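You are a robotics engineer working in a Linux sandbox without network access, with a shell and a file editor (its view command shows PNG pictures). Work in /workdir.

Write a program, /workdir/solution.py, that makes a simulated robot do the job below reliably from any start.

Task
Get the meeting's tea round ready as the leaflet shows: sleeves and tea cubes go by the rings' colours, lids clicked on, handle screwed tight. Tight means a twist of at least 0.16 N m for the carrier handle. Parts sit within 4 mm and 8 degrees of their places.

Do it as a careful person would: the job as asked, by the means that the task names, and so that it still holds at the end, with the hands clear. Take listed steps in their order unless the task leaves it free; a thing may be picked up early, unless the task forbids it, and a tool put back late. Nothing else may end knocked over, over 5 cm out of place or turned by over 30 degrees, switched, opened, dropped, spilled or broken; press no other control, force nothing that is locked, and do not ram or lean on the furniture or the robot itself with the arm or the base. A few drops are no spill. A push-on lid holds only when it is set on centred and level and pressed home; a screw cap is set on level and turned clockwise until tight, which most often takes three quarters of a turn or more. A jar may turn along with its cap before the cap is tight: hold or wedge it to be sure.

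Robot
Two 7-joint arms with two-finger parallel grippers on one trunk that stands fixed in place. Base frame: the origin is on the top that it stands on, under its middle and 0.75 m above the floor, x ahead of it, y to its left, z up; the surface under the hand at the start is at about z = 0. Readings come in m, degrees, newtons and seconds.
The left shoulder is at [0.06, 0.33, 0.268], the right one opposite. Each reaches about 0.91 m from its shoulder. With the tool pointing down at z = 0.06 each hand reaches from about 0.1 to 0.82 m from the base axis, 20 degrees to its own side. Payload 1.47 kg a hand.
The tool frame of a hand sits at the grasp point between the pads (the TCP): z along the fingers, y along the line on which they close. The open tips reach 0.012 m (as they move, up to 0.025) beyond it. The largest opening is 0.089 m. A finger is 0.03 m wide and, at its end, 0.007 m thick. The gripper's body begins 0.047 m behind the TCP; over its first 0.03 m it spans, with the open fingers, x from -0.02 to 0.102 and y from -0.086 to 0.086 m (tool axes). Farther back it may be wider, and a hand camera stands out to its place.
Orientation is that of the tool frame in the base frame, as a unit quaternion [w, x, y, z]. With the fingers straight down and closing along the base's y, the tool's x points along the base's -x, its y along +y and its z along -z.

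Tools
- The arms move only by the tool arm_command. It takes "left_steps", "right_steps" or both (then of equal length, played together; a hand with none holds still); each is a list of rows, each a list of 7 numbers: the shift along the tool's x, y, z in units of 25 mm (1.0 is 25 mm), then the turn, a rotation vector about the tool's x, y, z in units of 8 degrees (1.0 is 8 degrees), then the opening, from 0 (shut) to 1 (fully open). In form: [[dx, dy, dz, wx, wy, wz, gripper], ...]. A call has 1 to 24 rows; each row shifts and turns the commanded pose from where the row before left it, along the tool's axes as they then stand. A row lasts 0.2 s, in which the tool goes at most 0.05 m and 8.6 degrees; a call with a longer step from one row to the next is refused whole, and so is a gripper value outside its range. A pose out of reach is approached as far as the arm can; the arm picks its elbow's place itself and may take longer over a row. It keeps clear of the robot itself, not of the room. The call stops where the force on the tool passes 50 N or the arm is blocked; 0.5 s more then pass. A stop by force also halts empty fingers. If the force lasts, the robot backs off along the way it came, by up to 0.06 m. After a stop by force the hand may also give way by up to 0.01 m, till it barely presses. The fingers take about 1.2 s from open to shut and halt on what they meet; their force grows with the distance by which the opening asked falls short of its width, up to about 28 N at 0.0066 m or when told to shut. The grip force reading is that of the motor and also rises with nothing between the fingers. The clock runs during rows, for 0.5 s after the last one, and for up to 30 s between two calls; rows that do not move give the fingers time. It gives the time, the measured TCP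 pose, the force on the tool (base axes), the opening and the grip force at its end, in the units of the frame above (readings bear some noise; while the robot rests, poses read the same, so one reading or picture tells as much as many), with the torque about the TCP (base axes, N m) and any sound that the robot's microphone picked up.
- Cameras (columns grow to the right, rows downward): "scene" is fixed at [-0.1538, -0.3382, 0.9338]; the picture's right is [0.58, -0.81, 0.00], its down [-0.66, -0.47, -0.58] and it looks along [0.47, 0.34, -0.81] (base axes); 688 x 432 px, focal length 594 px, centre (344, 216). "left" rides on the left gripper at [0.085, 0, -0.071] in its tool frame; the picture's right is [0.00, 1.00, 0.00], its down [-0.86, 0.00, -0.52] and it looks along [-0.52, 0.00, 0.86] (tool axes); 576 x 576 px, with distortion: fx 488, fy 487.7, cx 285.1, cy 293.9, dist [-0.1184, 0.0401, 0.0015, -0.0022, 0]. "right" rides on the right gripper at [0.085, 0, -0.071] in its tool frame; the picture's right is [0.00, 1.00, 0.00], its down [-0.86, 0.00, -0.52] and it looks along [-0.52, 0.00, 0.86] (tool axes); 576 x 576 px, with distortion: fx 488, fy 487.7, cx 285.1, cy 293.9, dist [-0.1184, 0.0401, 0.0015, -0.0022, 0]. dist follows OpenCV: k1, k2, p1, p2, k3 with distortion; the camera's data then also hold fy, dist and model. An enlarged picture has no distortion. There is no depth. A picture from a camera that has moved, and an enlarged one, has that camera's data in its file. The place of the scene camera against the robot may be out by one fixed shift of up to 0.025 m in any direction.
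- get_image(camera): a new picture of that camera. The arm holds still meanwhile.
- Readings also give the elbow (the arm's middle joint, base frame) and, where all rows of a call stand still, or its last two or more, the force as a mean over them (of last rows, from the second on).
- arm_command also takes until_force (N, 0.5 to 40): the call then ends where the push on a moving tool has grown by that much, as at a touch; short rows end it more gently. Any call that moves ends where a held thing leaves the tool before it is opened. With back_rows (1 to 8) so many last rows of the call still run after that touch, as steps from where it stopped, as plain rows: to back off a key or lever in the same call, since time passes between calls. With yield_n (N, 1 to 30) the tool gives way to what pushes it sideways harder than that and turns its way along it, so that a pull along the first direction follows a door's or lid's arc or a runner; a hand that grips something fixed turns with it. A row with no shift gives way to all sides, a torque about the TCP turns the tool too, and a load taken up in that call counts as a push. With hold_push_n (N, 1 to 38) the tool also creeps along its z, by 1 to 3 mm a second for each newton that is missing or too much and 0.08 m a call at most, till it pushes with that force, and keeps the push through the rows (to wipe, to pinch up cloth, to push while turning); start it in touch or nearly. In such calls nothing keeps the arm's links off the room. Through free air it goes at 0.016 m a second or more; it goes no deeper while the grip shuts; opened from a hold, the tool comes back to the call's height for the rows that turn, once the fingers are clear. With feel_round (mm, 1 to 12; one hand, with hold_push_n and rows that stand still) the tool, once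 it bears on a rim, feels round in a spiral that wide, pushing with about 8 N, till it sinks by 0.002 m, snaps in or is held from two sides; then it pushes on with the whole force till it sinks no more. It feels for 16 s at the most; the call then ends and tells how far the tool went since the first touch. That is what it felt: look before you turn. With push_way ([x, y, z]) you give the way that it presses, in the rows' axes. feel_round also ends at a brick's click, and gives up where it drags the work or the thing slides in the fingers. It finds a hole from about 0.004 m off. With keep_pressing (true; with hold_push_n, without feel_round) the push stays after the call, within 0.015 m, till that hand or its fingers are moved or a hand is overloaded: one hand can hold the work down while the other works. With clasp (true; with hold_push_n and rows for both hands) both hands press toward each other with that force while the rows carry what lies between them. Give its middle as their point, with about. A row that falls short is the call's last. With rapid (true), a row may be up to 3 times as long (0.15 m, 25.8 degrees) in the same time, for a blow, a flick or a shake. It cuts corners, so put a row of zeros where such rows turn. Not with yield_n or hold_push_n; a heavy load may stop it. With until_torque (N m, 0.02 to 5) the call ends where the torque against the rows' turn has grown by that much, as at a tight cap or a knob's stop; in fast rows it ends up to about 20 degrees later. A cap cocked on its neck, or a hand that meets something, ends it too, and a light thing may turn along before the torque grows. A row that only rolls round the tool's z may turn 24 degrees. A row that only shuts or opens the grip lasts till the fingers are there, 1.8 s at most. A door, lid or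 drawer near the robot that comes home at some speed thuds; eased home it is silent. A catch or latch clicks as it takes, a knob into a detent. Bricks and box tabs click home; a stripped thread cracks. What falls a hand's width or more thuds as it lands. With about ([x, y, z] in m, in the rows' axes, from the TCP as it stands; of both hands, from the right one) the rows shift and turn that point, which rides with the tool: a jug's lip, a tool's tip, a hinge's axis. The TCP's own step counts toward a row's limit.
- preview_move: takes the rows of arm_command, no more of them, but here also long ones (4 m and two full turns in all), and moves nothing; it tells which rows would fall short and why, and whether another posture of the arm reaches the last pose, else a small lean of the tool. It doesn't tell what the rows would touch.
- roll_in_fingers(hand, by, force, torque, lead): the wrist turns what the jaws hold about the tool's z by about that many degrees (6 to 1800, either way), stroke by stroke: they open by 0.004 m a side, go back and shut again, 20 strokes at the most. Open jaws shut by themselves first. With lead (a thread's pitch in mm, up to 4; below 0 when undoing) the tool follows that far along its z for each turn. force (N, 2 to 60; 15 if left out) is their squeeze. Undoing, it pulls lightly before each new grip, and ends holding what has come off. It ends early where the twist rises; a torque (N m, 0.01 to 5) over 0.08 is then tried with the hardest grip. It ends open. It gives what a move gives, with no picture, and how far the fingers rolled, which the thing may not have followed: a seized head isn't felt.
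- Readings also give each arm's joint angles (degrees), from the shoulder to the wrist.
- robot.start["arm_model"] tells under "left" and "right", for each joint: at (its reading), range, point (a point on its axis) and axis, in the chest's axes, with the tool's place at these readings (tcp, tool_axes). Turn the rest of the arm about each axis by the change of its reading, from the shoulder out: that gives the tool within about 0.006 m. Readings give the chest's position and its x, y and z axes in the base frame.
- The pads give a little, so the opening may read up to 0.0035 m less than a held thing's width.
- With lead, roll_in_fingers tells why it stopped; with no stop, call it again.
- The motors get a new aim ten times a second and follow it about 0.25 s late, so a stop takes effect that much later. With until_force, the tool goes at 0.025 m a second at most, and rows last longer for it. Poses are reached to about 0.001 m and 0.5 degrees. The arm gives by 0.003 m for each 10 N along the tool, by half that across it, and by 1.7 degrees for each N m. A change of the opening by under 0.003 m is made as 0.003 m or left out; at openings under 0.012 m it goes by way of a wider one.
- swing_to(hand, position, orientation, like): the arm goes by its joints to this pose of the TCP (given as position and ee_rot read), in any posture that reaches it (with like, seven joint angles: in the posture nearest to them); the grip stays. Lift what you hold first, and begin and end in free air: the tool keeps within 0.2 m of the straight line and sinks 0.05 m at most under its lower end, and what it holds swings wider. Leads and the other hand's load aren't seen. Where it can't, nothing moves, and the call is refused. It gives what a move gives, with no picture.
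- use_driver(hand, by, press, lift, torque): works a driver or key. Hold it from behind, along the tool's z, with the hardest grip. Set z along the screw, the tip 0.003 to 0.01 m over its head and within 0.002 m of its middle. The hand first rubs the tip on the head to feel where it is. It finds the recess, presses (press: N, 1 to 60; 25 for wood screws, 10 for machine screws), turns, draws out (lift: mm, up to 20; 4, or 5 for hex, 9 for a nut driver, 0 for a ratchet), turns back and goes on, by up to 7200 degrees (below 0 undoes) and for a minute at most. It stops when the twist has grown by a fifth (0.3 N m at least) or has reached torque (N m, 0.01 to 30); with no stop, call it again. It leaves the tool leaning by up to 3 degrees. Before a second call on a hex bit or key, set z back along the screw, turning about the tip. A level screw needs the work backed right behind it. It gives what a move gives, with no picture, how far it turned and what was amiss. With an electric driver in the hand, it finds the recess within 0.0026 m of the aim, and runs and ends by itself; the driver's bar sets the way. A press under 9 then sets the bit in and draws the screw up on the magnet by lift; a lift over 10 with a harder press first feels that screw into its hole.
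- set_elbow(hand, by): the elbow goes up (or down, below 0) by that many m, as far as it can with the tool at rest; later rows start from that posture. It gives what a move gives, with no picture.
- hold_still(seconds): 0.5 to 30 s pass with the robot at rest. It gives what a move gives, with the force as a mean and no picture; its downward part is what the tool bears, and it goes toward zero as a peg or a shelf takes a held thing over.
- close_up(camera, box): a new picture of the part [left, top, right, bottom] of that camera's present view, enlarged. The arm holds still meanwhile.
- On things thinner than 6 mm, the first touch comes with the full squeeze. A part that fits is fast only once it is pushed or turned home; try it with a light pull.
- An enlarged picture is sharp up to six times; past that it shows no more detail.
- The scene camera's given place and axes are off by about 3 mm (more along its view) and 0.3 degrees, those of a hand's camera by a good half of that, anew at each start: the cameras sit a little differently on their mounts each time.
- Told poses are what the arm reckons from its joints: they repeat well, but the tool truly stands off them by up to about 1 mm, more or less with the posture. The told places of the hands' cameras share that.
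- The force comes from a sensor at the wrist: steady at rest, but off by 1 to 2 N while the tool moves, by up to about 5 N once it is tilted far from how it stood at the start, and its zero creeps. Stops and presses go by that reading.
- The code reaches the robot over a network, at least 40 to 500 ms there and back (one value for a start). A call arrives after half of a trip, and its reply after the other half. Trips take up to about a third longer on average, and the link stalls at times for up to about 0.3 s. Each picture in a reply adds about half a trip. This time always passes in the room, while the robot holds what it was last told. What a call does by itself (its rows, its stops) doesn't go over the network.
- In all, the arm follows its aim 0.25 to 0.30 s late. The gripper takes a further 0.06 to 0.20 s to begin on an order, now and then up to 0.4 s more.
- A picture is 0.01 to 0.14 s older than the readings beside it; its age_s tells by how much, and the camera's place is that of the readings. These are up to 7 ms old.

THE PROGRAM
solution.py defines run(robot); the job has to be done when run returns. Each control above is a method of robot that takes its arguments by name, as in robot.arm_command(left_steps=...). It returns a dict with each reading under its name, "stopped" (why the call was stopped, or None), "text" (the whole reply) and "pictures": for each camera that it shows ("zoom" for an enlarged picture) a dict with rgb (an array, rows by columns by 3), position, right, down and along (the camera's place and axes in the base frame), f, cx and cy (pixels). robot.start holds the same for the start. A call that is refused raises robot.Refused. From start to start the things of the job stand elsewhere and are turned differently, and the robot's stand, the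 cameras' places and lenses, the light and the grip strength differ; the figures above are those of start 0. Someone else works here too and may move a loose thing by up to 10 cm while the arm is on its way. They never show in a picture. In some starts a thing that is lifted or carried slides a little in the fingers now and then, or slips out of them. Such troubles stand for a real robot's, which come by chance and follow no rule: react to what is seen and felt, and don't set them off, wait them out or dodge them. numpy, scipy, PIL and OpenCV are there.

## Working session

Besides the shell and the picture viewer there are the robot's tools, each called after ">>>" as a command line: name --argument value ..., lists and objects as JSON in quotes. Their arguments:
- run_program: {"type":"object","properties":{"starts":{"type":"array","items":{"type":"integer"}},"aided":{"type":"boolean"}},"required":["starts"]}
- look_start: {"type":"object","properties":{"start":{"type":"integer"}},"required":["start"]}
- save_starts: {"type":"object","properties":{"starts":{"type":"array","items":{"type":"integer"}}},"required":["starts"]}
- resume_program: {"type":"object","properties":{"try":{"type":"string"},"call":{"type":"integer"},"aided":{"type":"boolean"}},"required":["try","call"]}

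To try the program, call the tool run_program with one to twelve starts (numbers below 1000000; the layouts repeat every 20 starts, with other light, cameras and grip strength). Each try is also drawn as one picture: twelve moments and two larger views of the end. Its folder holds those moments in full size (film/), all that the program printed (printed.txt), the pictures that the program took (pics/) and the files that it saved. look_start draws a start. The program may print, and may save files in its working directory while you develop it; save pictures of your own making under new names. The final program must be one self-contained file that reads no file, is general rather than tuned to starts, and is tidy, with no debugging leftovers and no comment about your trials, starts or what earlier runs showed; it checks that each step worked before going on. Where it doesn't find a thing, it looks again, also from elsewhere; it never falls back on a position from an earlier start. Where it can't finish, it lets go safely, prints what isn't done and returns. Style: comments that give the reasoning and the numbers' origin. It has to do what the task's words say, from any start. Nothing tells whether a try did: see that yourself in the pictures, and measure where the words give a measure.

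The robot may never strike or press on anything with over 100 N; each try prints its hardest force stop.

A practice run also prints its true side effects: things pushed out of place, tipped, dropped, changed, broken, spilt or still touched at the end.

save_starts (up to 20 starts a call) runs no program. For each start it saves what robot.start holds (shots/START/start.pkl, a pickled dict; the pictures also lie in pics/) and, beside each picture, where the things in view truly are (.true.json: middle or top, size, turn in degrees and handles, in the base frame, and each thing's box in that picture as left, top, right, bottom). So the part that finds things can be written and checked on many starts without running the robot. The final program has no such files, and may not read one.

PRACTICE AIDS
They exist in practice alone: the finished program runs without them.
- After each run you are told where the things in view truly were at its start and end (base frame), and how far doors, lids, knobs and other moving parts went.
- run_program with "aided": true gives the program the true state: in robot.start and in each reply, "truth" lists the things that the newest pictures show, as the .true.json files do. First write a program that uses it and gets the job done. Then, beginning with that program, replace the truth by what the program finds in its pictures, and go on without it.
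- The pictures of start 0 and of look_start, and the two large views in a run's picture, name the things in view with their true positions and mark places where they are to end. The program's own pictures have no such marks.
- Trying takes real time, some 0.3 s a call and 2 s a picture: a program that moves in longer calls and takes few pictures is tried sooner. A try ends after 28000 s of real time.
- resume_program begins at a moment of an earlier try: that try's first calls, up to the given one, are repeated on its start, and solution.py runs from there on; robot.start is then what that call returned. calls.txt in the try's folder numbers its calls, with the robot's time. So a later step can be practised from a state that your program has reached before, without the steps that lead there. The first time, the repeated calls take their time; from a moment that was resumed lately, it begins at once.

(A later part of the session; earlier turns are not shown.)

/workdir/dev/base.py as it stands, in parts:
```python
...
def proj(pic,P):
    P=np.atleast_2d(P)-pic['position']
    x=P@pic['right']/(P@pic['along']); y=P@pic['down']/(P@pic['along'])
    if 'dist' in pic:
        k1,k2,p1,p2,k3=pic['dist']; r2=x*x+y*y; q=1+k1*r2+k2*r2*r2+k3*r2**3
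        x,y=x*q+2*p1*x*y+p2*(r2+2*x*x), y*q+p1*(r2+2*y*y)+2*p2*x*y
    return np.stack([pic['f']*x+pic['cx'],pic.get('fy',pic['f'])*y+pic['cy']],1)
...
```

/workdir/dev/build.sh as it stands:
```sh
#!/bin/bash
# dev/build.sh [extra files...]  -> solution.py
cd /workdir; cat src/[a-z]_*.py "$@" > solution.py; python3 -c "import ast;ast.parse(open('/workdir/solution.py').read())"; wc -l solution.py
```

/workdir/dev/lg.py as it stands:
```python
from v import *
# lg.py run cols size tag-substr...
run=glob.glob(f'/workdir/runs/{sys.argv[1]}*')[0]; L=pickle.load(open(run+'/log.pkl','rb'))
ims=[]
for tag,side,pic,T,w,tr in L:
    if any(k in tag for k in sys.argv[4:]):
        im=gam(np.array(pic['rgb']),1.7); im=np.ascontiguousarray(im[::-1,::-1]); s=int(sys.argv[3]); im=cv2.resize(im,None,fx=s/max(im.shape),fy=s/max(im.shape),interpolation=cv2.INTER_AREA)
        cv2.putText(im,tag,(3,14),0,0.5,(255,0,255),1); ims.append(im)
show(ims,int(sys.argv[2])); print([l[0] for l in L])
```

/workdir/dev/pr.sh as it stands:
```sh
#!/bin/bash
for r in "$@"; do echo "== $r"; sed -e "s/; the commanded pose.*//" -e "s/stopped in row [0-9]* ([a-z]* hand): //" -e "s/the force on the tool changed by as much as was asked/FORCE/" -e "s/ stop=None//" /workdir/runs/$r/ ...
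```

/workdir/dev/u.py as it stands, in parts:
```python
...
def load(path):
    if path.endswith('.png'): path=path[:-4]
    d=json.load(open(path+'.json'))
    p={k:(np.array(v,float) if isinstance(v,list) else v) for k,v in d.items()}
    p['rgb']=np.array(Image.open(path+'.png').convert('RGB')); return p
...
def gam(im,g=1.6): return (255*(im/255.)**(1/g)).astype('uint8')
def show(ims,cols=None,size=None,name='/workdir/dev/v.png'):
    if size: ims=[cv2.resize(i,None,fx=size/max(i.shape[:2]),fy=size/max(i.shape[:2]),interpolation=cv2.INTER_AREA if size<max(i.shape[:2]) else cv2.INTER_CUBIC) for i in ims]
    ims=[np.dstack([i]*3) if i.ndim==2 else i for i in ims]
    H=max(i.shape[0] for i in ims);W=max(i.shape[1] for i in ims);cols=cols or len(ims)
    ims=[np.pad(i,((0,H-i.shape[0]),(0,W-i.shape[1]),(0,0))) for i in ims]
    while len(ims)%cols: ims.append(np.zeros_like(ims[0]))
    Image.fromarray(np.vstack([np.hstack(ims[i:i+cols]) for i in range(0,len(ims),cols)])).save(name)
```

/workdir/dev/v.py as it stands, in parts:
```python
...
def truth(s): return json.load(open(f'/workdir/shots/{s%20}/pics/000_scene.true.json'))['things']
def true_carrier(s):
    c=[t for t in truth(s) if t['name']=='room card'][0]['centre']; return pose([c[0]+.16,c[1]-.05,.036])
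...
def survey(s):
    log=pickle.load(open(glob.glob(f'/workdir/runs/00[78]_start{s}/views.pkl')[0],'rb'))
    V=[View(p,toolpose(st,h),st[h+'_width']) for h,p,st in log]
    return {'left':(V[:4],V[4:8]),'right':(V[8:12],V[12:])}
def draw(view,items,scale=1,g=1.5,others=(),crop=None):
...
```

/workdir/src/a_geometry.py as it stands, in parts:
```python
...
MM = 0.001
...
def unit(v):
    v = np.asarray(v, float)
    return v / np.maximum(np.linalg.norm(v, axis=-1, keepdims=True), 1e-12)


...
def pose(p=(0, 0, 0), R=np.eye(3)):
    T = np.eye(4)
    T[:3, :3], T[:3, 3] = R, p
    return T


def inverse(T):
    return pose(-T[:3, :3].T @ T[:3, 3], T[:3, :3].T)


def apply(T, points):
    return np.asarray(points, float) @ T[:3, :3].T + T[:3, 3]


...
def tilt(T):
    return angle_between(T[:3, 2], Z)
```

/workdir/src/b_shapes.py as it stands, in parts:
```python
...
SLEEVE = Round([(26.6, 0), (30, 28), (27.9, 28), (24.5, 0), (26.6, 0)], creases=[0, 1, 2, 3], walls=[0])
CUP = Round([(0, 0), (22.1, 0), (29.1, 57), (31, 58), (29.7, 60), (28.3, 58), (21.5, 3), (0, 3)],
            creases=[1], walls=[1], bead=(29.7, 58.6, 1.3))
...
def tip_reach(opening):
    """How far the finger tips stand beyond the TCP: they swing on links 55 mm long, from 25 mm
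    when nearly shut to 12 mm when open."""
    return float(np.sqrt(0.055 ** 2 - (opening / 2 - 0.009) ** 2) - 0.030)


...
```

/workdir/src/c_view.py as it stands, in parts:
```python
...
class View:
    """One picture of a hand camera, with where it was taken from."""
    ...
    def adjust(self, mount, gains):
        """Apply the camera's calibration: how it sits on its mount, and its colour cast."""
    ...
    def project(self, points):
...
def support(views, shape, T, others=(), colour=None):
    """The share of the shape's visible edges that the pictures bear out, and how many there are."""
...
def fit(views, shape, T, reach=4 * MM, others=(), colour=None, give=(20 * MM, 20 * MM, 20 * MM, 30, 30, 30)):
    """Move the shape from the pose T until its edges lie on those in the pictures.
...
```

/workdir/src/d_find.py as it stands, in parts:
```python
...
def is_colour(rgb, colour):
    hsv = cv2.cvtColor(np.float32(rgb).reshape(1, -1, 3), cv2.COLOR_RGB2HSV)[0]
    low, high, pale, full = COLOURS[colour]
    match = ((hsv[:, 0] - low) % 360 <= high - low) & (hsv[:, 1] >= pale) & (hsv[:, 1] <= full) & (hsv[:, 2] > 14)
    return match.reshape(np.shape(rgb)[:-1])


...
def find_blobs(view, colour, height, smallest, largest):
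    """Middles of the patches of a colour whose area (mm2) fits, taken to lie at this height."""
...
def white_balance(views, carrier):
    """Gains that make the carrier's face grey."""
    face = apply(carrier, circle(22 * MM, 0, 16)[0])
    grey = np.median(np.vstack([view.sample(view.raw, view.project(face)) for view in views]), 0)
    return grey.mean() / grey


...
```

View /workdir/dev/v.png

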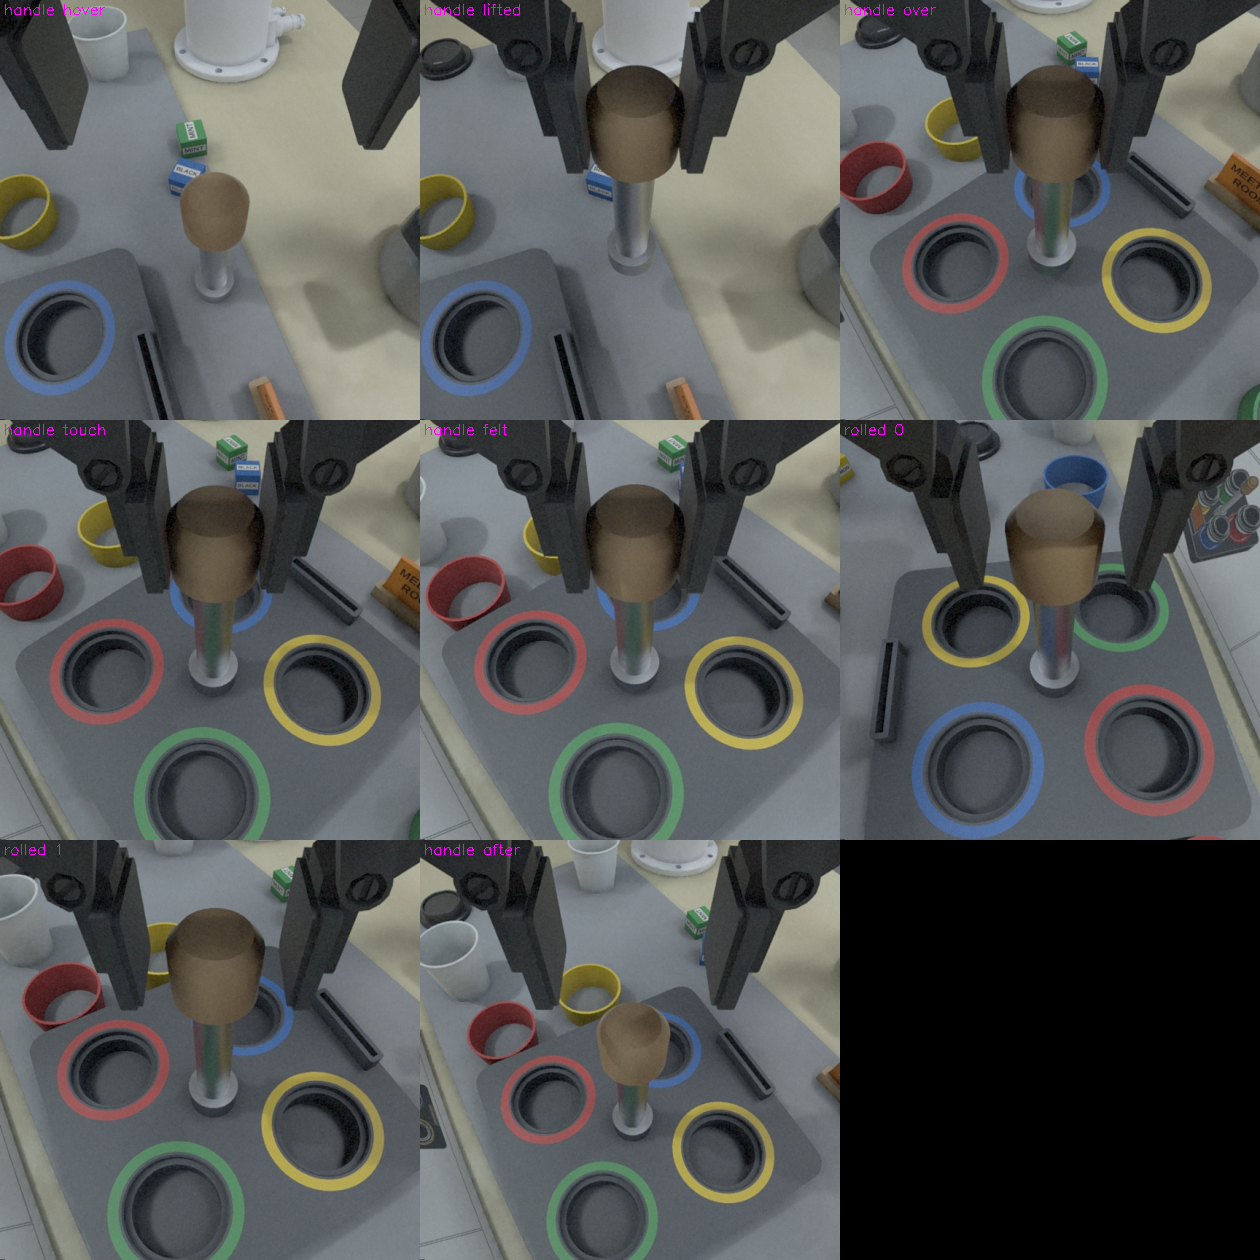

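```bash
cd /workdir
cd dev; cat > t1.py <<'EOF'
from v import *
S=survey(16)
ims=[gam(np.uint8(v.raw)) for v in (S['left'][0][2],S['right'][0][2],S['right'][0][1])]
S=survey(7); ims+=[gam(np.uint8(v.raw)) for v in (S['left'][0][2],S['right'][0][2],S['left'][0][1])]
show(ims,3,430)
for s in range(20):
    t=truth(s); print(s,np.round(true_carrier(s)[:2,3],3),[(x['name'],x['tilt']) for x in t if x['tilt']>2])
EOF
python3 t1.py
```

```text
0 [0.382 0.05 ] []
1 [0.382 0.1  ] [('cup lid', 12)]
2 [0.382 0.05 ] [('cup lid', 11), ('cup lid', 10), ('cup lid', 12)]
3 [0.382 0.   ] [('small tea cup', 17), ('cup lid', 9), ('cup lid', 14)]
4 [0.382 0.   ] [('red tea cube', 28), ('blue tea cube', 25)]
5 [0.382 0.05 ] [('cup lid', 12)]
6 [0.332 0.   ] []
7 [0.382 0.05 ] [('small tea cup', 17), ('small tea cup', 19), ('cup lid', 11), ('cup lid', 8)]
8 [0.382 0.05 ] [('cup lid', 10), ('cup lid', 12)]
9 [0.382 0.05 ] [('green tea cube', 19), ('red tea cube', 90), ('cup lid', 11)]
10 [0.382 0.15 ] [('small tea cup', 16)]
11 [0.382 0.05 ] [('green tea cube', 90), ('red tea cube', 22)]
12 [0.382 0.05 ] [('cup lid', 10)]
13 [0.382 0.1  ] [('cup lid', 12), ('cup lid', 10)]
14 [0.382 0.05 ] [('red tea cube', 19), ('small tea cup', 19)]
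15 [0.332 0.1  ] [('red tea cube', 21)]
16 [ 0.382 -0.05 ] [('small tea cup', 22), ('cup lid', 13), ('cup lid', 11)]
17 [0.332 0.05 ] [('green tea cube', 90)]
18 [0.382 0.15 ] []
19 [0.382 0.05 ] [('yellow tea cube', 90), ('cup lid', 11), ('cup lid', 12)]
```

View /workdir/dev/v.png

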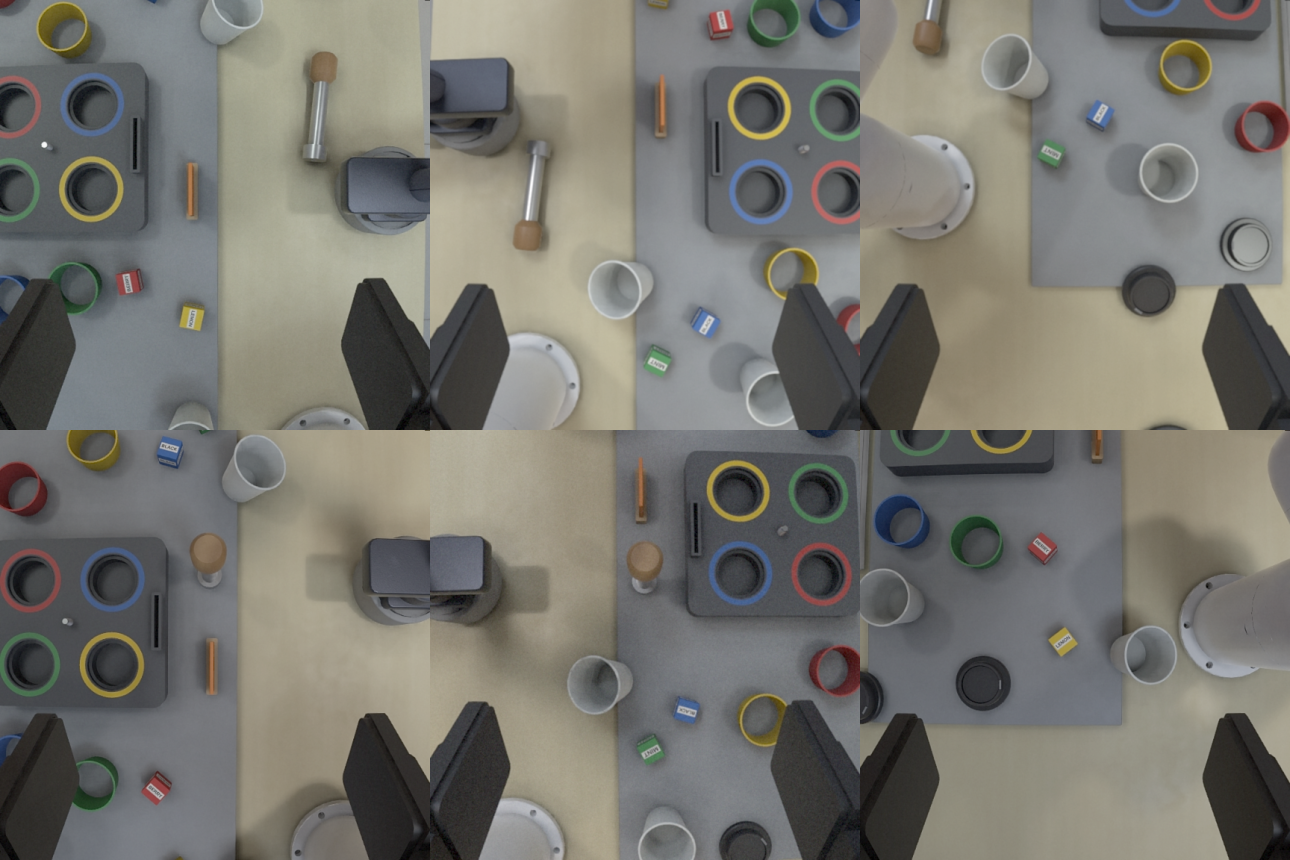

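```bash
cd /workdir/dev; cat > t2.py <<'EOF'
from v import *
M=pickle.load(open('/workdir/dev/mounts.pkl','rb'))
ims=[]
for s in (16,7,3,10,19,15):
    S=survey(s); C=true_carrier(s)
    h='right'; g=white_balance(S[h][1],C); v=S[h][0][2]; v.adjust(M[s,h],g)
    hsv=cv2.cvtColor(v.rgb,cv2.COLOR_RGB2HSV)
    im=gam(np.uint8(np.clip(v.rgb,0,255))); im[is_colour(v.rgb,'wood')]=(255,0,255); ims.append(im)
    print(s,[np.round(b*1000) for b in find_blobs(v,'wood',0.021,400,2000)])
    if s==16: print(hsv[315,132],hsv[305,128],hsv[325,134],hsv[300,200])
show(ims,3,430)
EOF
python3 t2.py; python3 -m cProfile -s cumtime d1.py 7 | head -45
```

```text
16 [array([  68., -149.,   21.]), array([223.,  -1.,  21.])]
[ 28.1156   0.5335 102.6598] [ 26.9872   0.4762 110.0155] [27.8087  0.577  96.6475] [ 41.2579   0.3075 156.3746]
7 [array([226.,  17.,  21.]), array([223., 100.,  21.])]
3 [array([164., -39.,  21.]), array([223.,  51.,  21.])]
10 [array([234., 102.,  21.]), array([223., 199.,  21.])]
19 [array([174., -19.,  21.]), array([222., 101.,  21.])]
15 [array([146.,  96.,  21.]), array([172., 150.,  21.]), array([129., 246.,  21.])]
7 42s [1. 0. 0.] 0.0 byrg | handle 0.87 @[225, -5, 70] t0 | Xhandle 0.66 @[654, 446, 22] t94 | Xhandle 0.48 @[269, 87, 19] t94 | Xhandle 0.45 @[212, 130, 20] t87 | card 0.85 d2.8 t4/0 | blue cube 0.95 @[552, 670, 18] t32 | Xblue cube 0.90 @[383, 679, 18] t23 | Xblue cube 0.82 @[445, 669, 18] t36 | Xblue cube 0.68 @[509, 669, 18] t34 | Xblue cube 0.62 d0.9 t3/0 | yellow cube 0.71 d2.4 t17/0 | lid 0.84 @[347, -328, 15] t1 | Xlid 0.62 @[182, -122, 18] t6 | Xlid 0.51 @[194, 346, 16] t9 | Xlid 0.50 @[460, 302, 13] t15 | Xlid 0.49 @[442, -103, 16] t8 | Xlid 0.48 @[255, -309, 14] t17 | Xlid 0.47 @[445, 217, 10] t9 | Xlid 0.47 @[220, -208, 16] t19 | Xlid 0.46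 @[353, -573, 16] t23 | Xlid 0.46 @[359, 227, 11] t13 | Xlid 0.46 @[370, -181, 14] t7 | Xlid 0.43 @[261, -159, 17] t17
         22129214 function calls (22094133 primitive calls) in 42.675 seconds

   Ordered by: cumulative time

   ncalls  tottime  percall  cumtime  percall filename:lineno(function)
    522/1    0.017    0.000   42.676   42.676 {built-in method builtins.exec}
        1    0.001    0.001   42.676   42.676 d1.py:1(<module>)
        1    0.001    0.001   42.151   42.151 d1.py:4(world)
       12    0.013    0.001   41.424    3.452 <string>:646(search)
     7760    1.154    0.000   31.683    0.004 <string>:333(match_edges)
      587    0.633    0.001   29.309    0.050 <string>:382(fit)
    10149    0.628    0.000   23.682    0.002 <string>:304(sees)
    73819   12.094    0.000   16.426    0.000 <string>:141(hides)
      826    0.007    0.000    6.263    0.008 <string>:637(judge)
  1531219    5.818    0.000    5.818    0.000 {method 'reduce' of 'numpy.ufunc' objects}
     4115    0.514    0.000    4.615    0.001 <string>:119(edges)
   130291    1.814    0.000    4.583    0.000 <string>:191(hides)
      836    0.014    0.000    4.408    0.005 <string>:370(support)
194467/176034    0.079    0.000    4.164    0.000 {built-in method builtins.sorted}
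    52029    1.717    0.000    3.492    0.000 <string>:283(project)
   849272    0.325    0.000    3.394    0.000 {method 'sum' of 'numpy.ndarray' objects}
   849272    0.193    0.000    3.069    0.000 _methods.py:49(_sum)
      459    0.001    0.000    2.463    0.005 <string>:658(<lambda>)
     3555    0.954    0.000    2.368    0.001 <string>:175(edges)
       96    0.010    0.000    2.278    0.024 <string>:588(guesses)
    47394    0.734    0.000    2.192    0.000 numeric.py:1556(cross)
     1852    0.002    0.000    1.858    0.001 <string>:640(<genexpr>)
     1026    0.008    0.000    1.856    0.002 <string>:611(looks_right)
       49    0.693    0.014    1.851    0.038 <string>:506(find_circles)
   194211    0.502    0.000    1.836    0.000 numeric.py:1482(moveaxis)
   259173    0.912    0.000    1.834    0.000 <string>:71(inverse)
   483994    1.734    0.000    1.824    0.000 <string>:75(apply)
      965    0.006    0.000    1.732    0.002 <string>:479(colours_at)
     7640    0.083    0.000    1.719    0.000 {built-in method builtins.sum}
   141049    0.540    0.000    1.698    0.000 <string>:24(unit)
    45840    0.674    0.000    1.636    0.000 <string>:352(<genexpr>)
      540    0.000    0.000    1.627    0.003 <string>:656(<lambda>)
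      540    0.003    0.000    1.627    0.003 <string>:675(rough_support)
      782    0.002    0.000    1.477    0.002 <string>:613(ring)
   162756    0.560    0.000    1.231    0.000 _linalg.py:2623(norm)
       72    0.003    0.000    1.211    0.017 __init__.py:1(<module>)
   260700    0.108    0.000    1.207    0.000 {method 'min' of 'numpy.ndarray' objects}
   261212    0.105    0.000    1.190    0.000 {method 'max' of 'numpy.ndarray' objects}
    17436    0.266    0.000    1.148    0.000 <string>:96(circle)
```

View /workdir/dev/v.png

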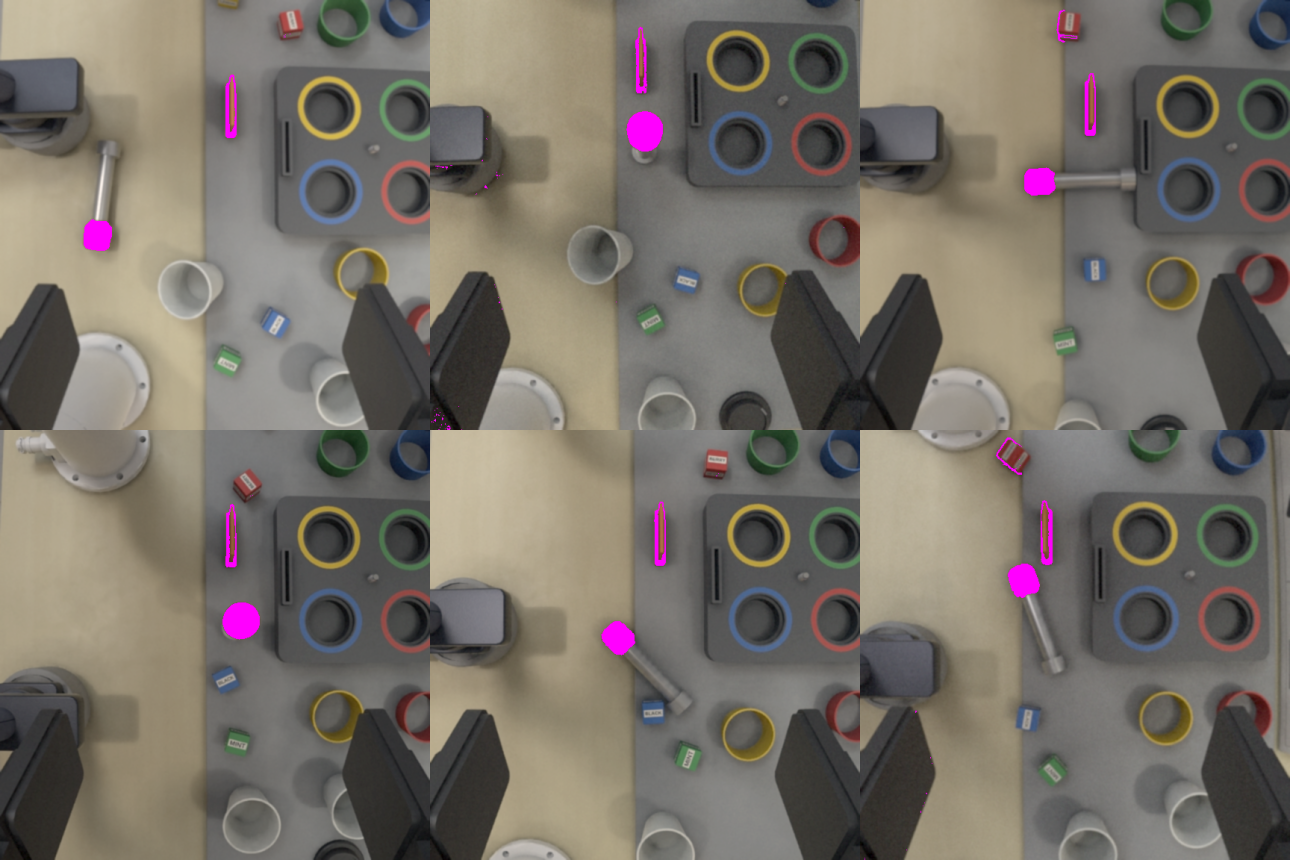

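```bash
cd /workdir/dev; cat > t3.py <<'EOF'
from v import *
ims=[]
for s in (16,7,3,10,19,15):
    S=survey(s)
    for h in ('left','right'):
        v=S[h][0][2]; im=gam(np.uint8(v.raw))
        for z,c in ((0,(255,0,0)),(0.1,(0,0,255))):
            P=np.array([[-.04,-.04,z],[.06,-.04,z],[.06,.04,z],[-.04,.04,z]]); cv2.polylines(im,[np.int32(v.project(P))],True,c,1)
        c=v.project(np.array([0.04,0,0.04])); ims.append(cv2.getRectSubPix(im,(260,260),tuple(map(float,c))))
for s in (16,7,3,10,19,15):
    p=load(f'/workdir/shots/{s}/pics/000_scene'); print(s,p['position'])
    u=proj(p,[0,0,0.05])[0]; ims.append(cv2.getRectSubPix(gam(p['rgb']),(260,260),(float(u[0]),float(min(u[1],302)))))
show(ims,6,215)
EOF
python3 t3.py
```

```text
16 [ 0.0272 -0.19    1.0949]Traceback (most recent call last):
  File "/workdir/dev/t3.py", line 12, in <module>
    u=proj(p,[0,0,0.05])[0]; ims.append(cv2.getRectSubPix(gam(p['rgb']),(260,260),(float(u[0]),float(min(u[1],302)))))
      ^^^^
NameError: name 'proj' is not defined
```

View /workdir/dev/v.png

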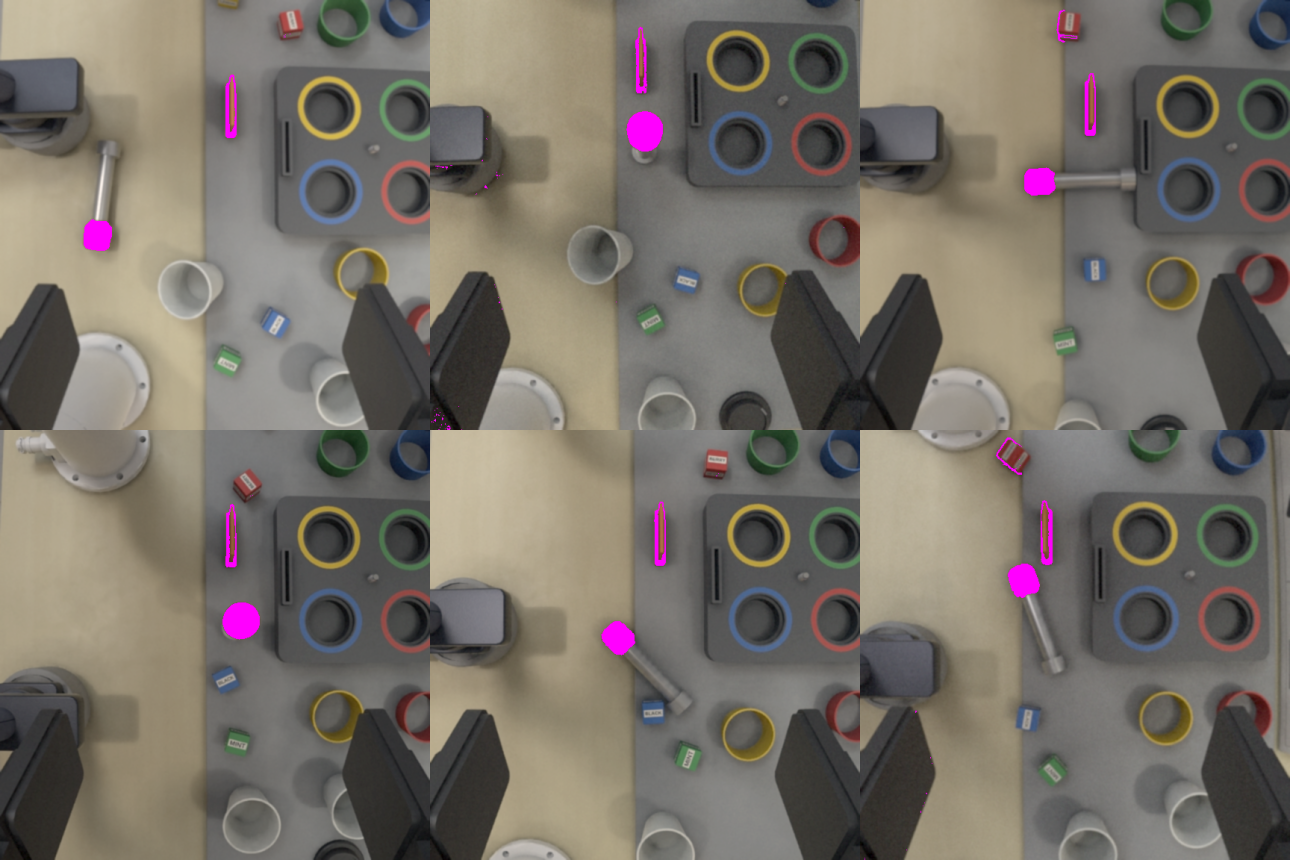

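```bash
cd /workdir/dev; sed -i 's/^from v import \*/from v import *\nfrom base import proj/' t3.py; python3 t3.py
```

```text
16 [ 0.0272 -0.19    1.0949]
7 [-0.0891 -0.013   1.0956]
3 [-0.076  -0.023   1.0628]
10 [0.0528 0.089  1.1233]
19 [-0.0201  0.047   1.1219]
15 [-0.0864  0.0072  0.7655]
```

View /workdir/dev/v.png

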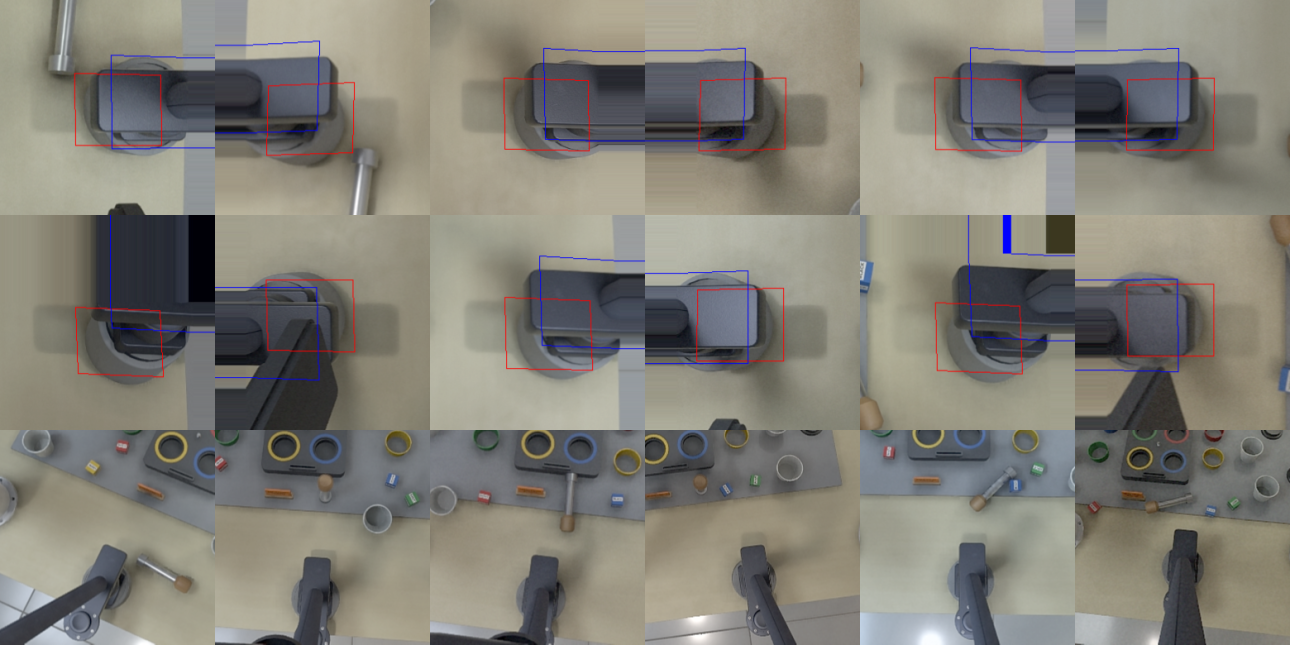

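```bash
cd /workdir/dev; cat > t4.py <<'EOF'
from v import *
class Sq:
    def __init__(s,shape,sx,sy,top,taper):
        s.shape=shape; s.e=np.array([sx,sy,0]); s.middle=shape.middle; s.top=top; s.taper=taper
    def edges(s,eye):
        p,t=s.shape.edges(eye/(1+s.e)); k=1-s.taper*(1-p[:,2:]/s.top)
        return p*(1+s.e*k),unit(t*(1+s.e*k))
L=pickle.load(open('/workdir/runs/012_start0/log.pkl','rb')); ims=[]
for tag,side,pic,T,w,tr in L:
    if 'lifted' not in tag: continue
    v=View(pic,T,w); cup='cup' in tag; shape,W,h=(CUP,.062,.049) if cup else (SLEEVE,.06,.013)
    T0=pose(apply(T,[0,0,tip_reach(W)+h]),T[:3,:3]@np.diag([1,-1,-1])); e=1-w/W; res=[]
    for ky in (0,0.5,0.75,1,1.25):
      for kx in (0,0.5,1):
        for taper in (0,1):
            sh=Sq(shape,kx*ky*e,-ky*e,shape.height,taper); F=fit([v],sh,T0,5*MM,give=(.01,.01,.01,5,5,.1)); res.append((round(support([v],sh,F)[0],2),ky,kx,taper,F,sh))
    res.sort(key=lambda r:-r[0]); print(tag,w,[r[:4] for r in res[:4]],'plain',[r[0] for r in res if r[1]==0][0],np.round((inverse(T0)@res[0][4])[:3,3]*1000,1),round(tilt(res[0][4]),1))
    ims.append(draw(v,[(res[0][5],res[0][4])])[200:,100:476])
show(ims,4,320)
EOF
python3 t4.py
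```

```text
sleeve green lifted 0.0588 [(np.float32(0.99), 0, 0, 0), (np.float32(0.99), 0, 0, 1), (np.float32(0.99), 0, 0.5, 0), (np.float32(0.99), 0, 0.5, 1)] plain 0.99 [-0.3 -0.4 -4.6] 0.4
cup c1 lifted 0.0592 [(np.float32(0.75), 0.5, 1, 0), (np.float32(0.71), 0.5, 0, 0), (np.float32(0.71), 0.5, 0.5, 0), (np.float32(0.71), 0.75, 0, 0)] plain 0.67 [ 1.7 -0.7 -0.1] 1.0
sleeve blue lifted 0.0576 [(np.float32(0.99), 0.5, 0, 0), (np.float32(0.99), 0.5, 0.5, 0), (np.float32(0.99), 0.5, 1, 0), (np.float32(0.99), 0.75, 0, 0)] plain 0.84 [-1.3 -0.7 -4.1] 0.8
cup c2 lifted 0.0572 [(np.float32(0.77), 0.5, 1, 0), (np.float32(0.76), 0.5, 0.5, 0), (np.float32(0.76), 0.75, 0, 0), (np.float32(0.75), 0.75, 0.5, 0)] plain 0.68 [ 1.1 -0.4 -0.8] 0.4
sleeve red lifted 0.0572 [(np.float32(0.99), 0.5, 0.5, 0), (np.float32(0.99), 0.5, 1, 0), (np.float32(0.99), 0.75, 0, 0), (np.float32(0.99), 0.75, 0.5, 0)] plain 0.84 [-2.5 -1.9 -2.7] 0.7
cup c3 lifted 0.0552 [(np.float32(0.88), 0.75, 0.5, 0), (np.float32(0.86), 1, 0, 0), (np.float32(0.8), 1, 0.5, 0), (np.float32(0.79), 0.75, 0, 1)] plain 0.53 [-1.6 -1.6 -2. ] 0.2
sleeve yellow lifted 0.056 [(np.float32(0.99), 0.5, 0.5, 0), (np.float32(0.98), 0.5, 1, 0), (np.float32(0.98), 0.75, 0, 0), (np.float32(0.98), 0.75, 0.5, 0)] plain 0.77 [-2.9 -1.3 -3.5] 0.5
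cup c4 lifted 0.0528 [(np.float32(0.75), 0.5, 1, 0), (np.float32(0.72), 0.75, 0, 0), (np.float32(0.72), 0.75, 0.5, 0), (np.float32(0.69), 1, 0, 0)] plain 0.48 [-4.4 -1.9 -4.1] 0.3
```

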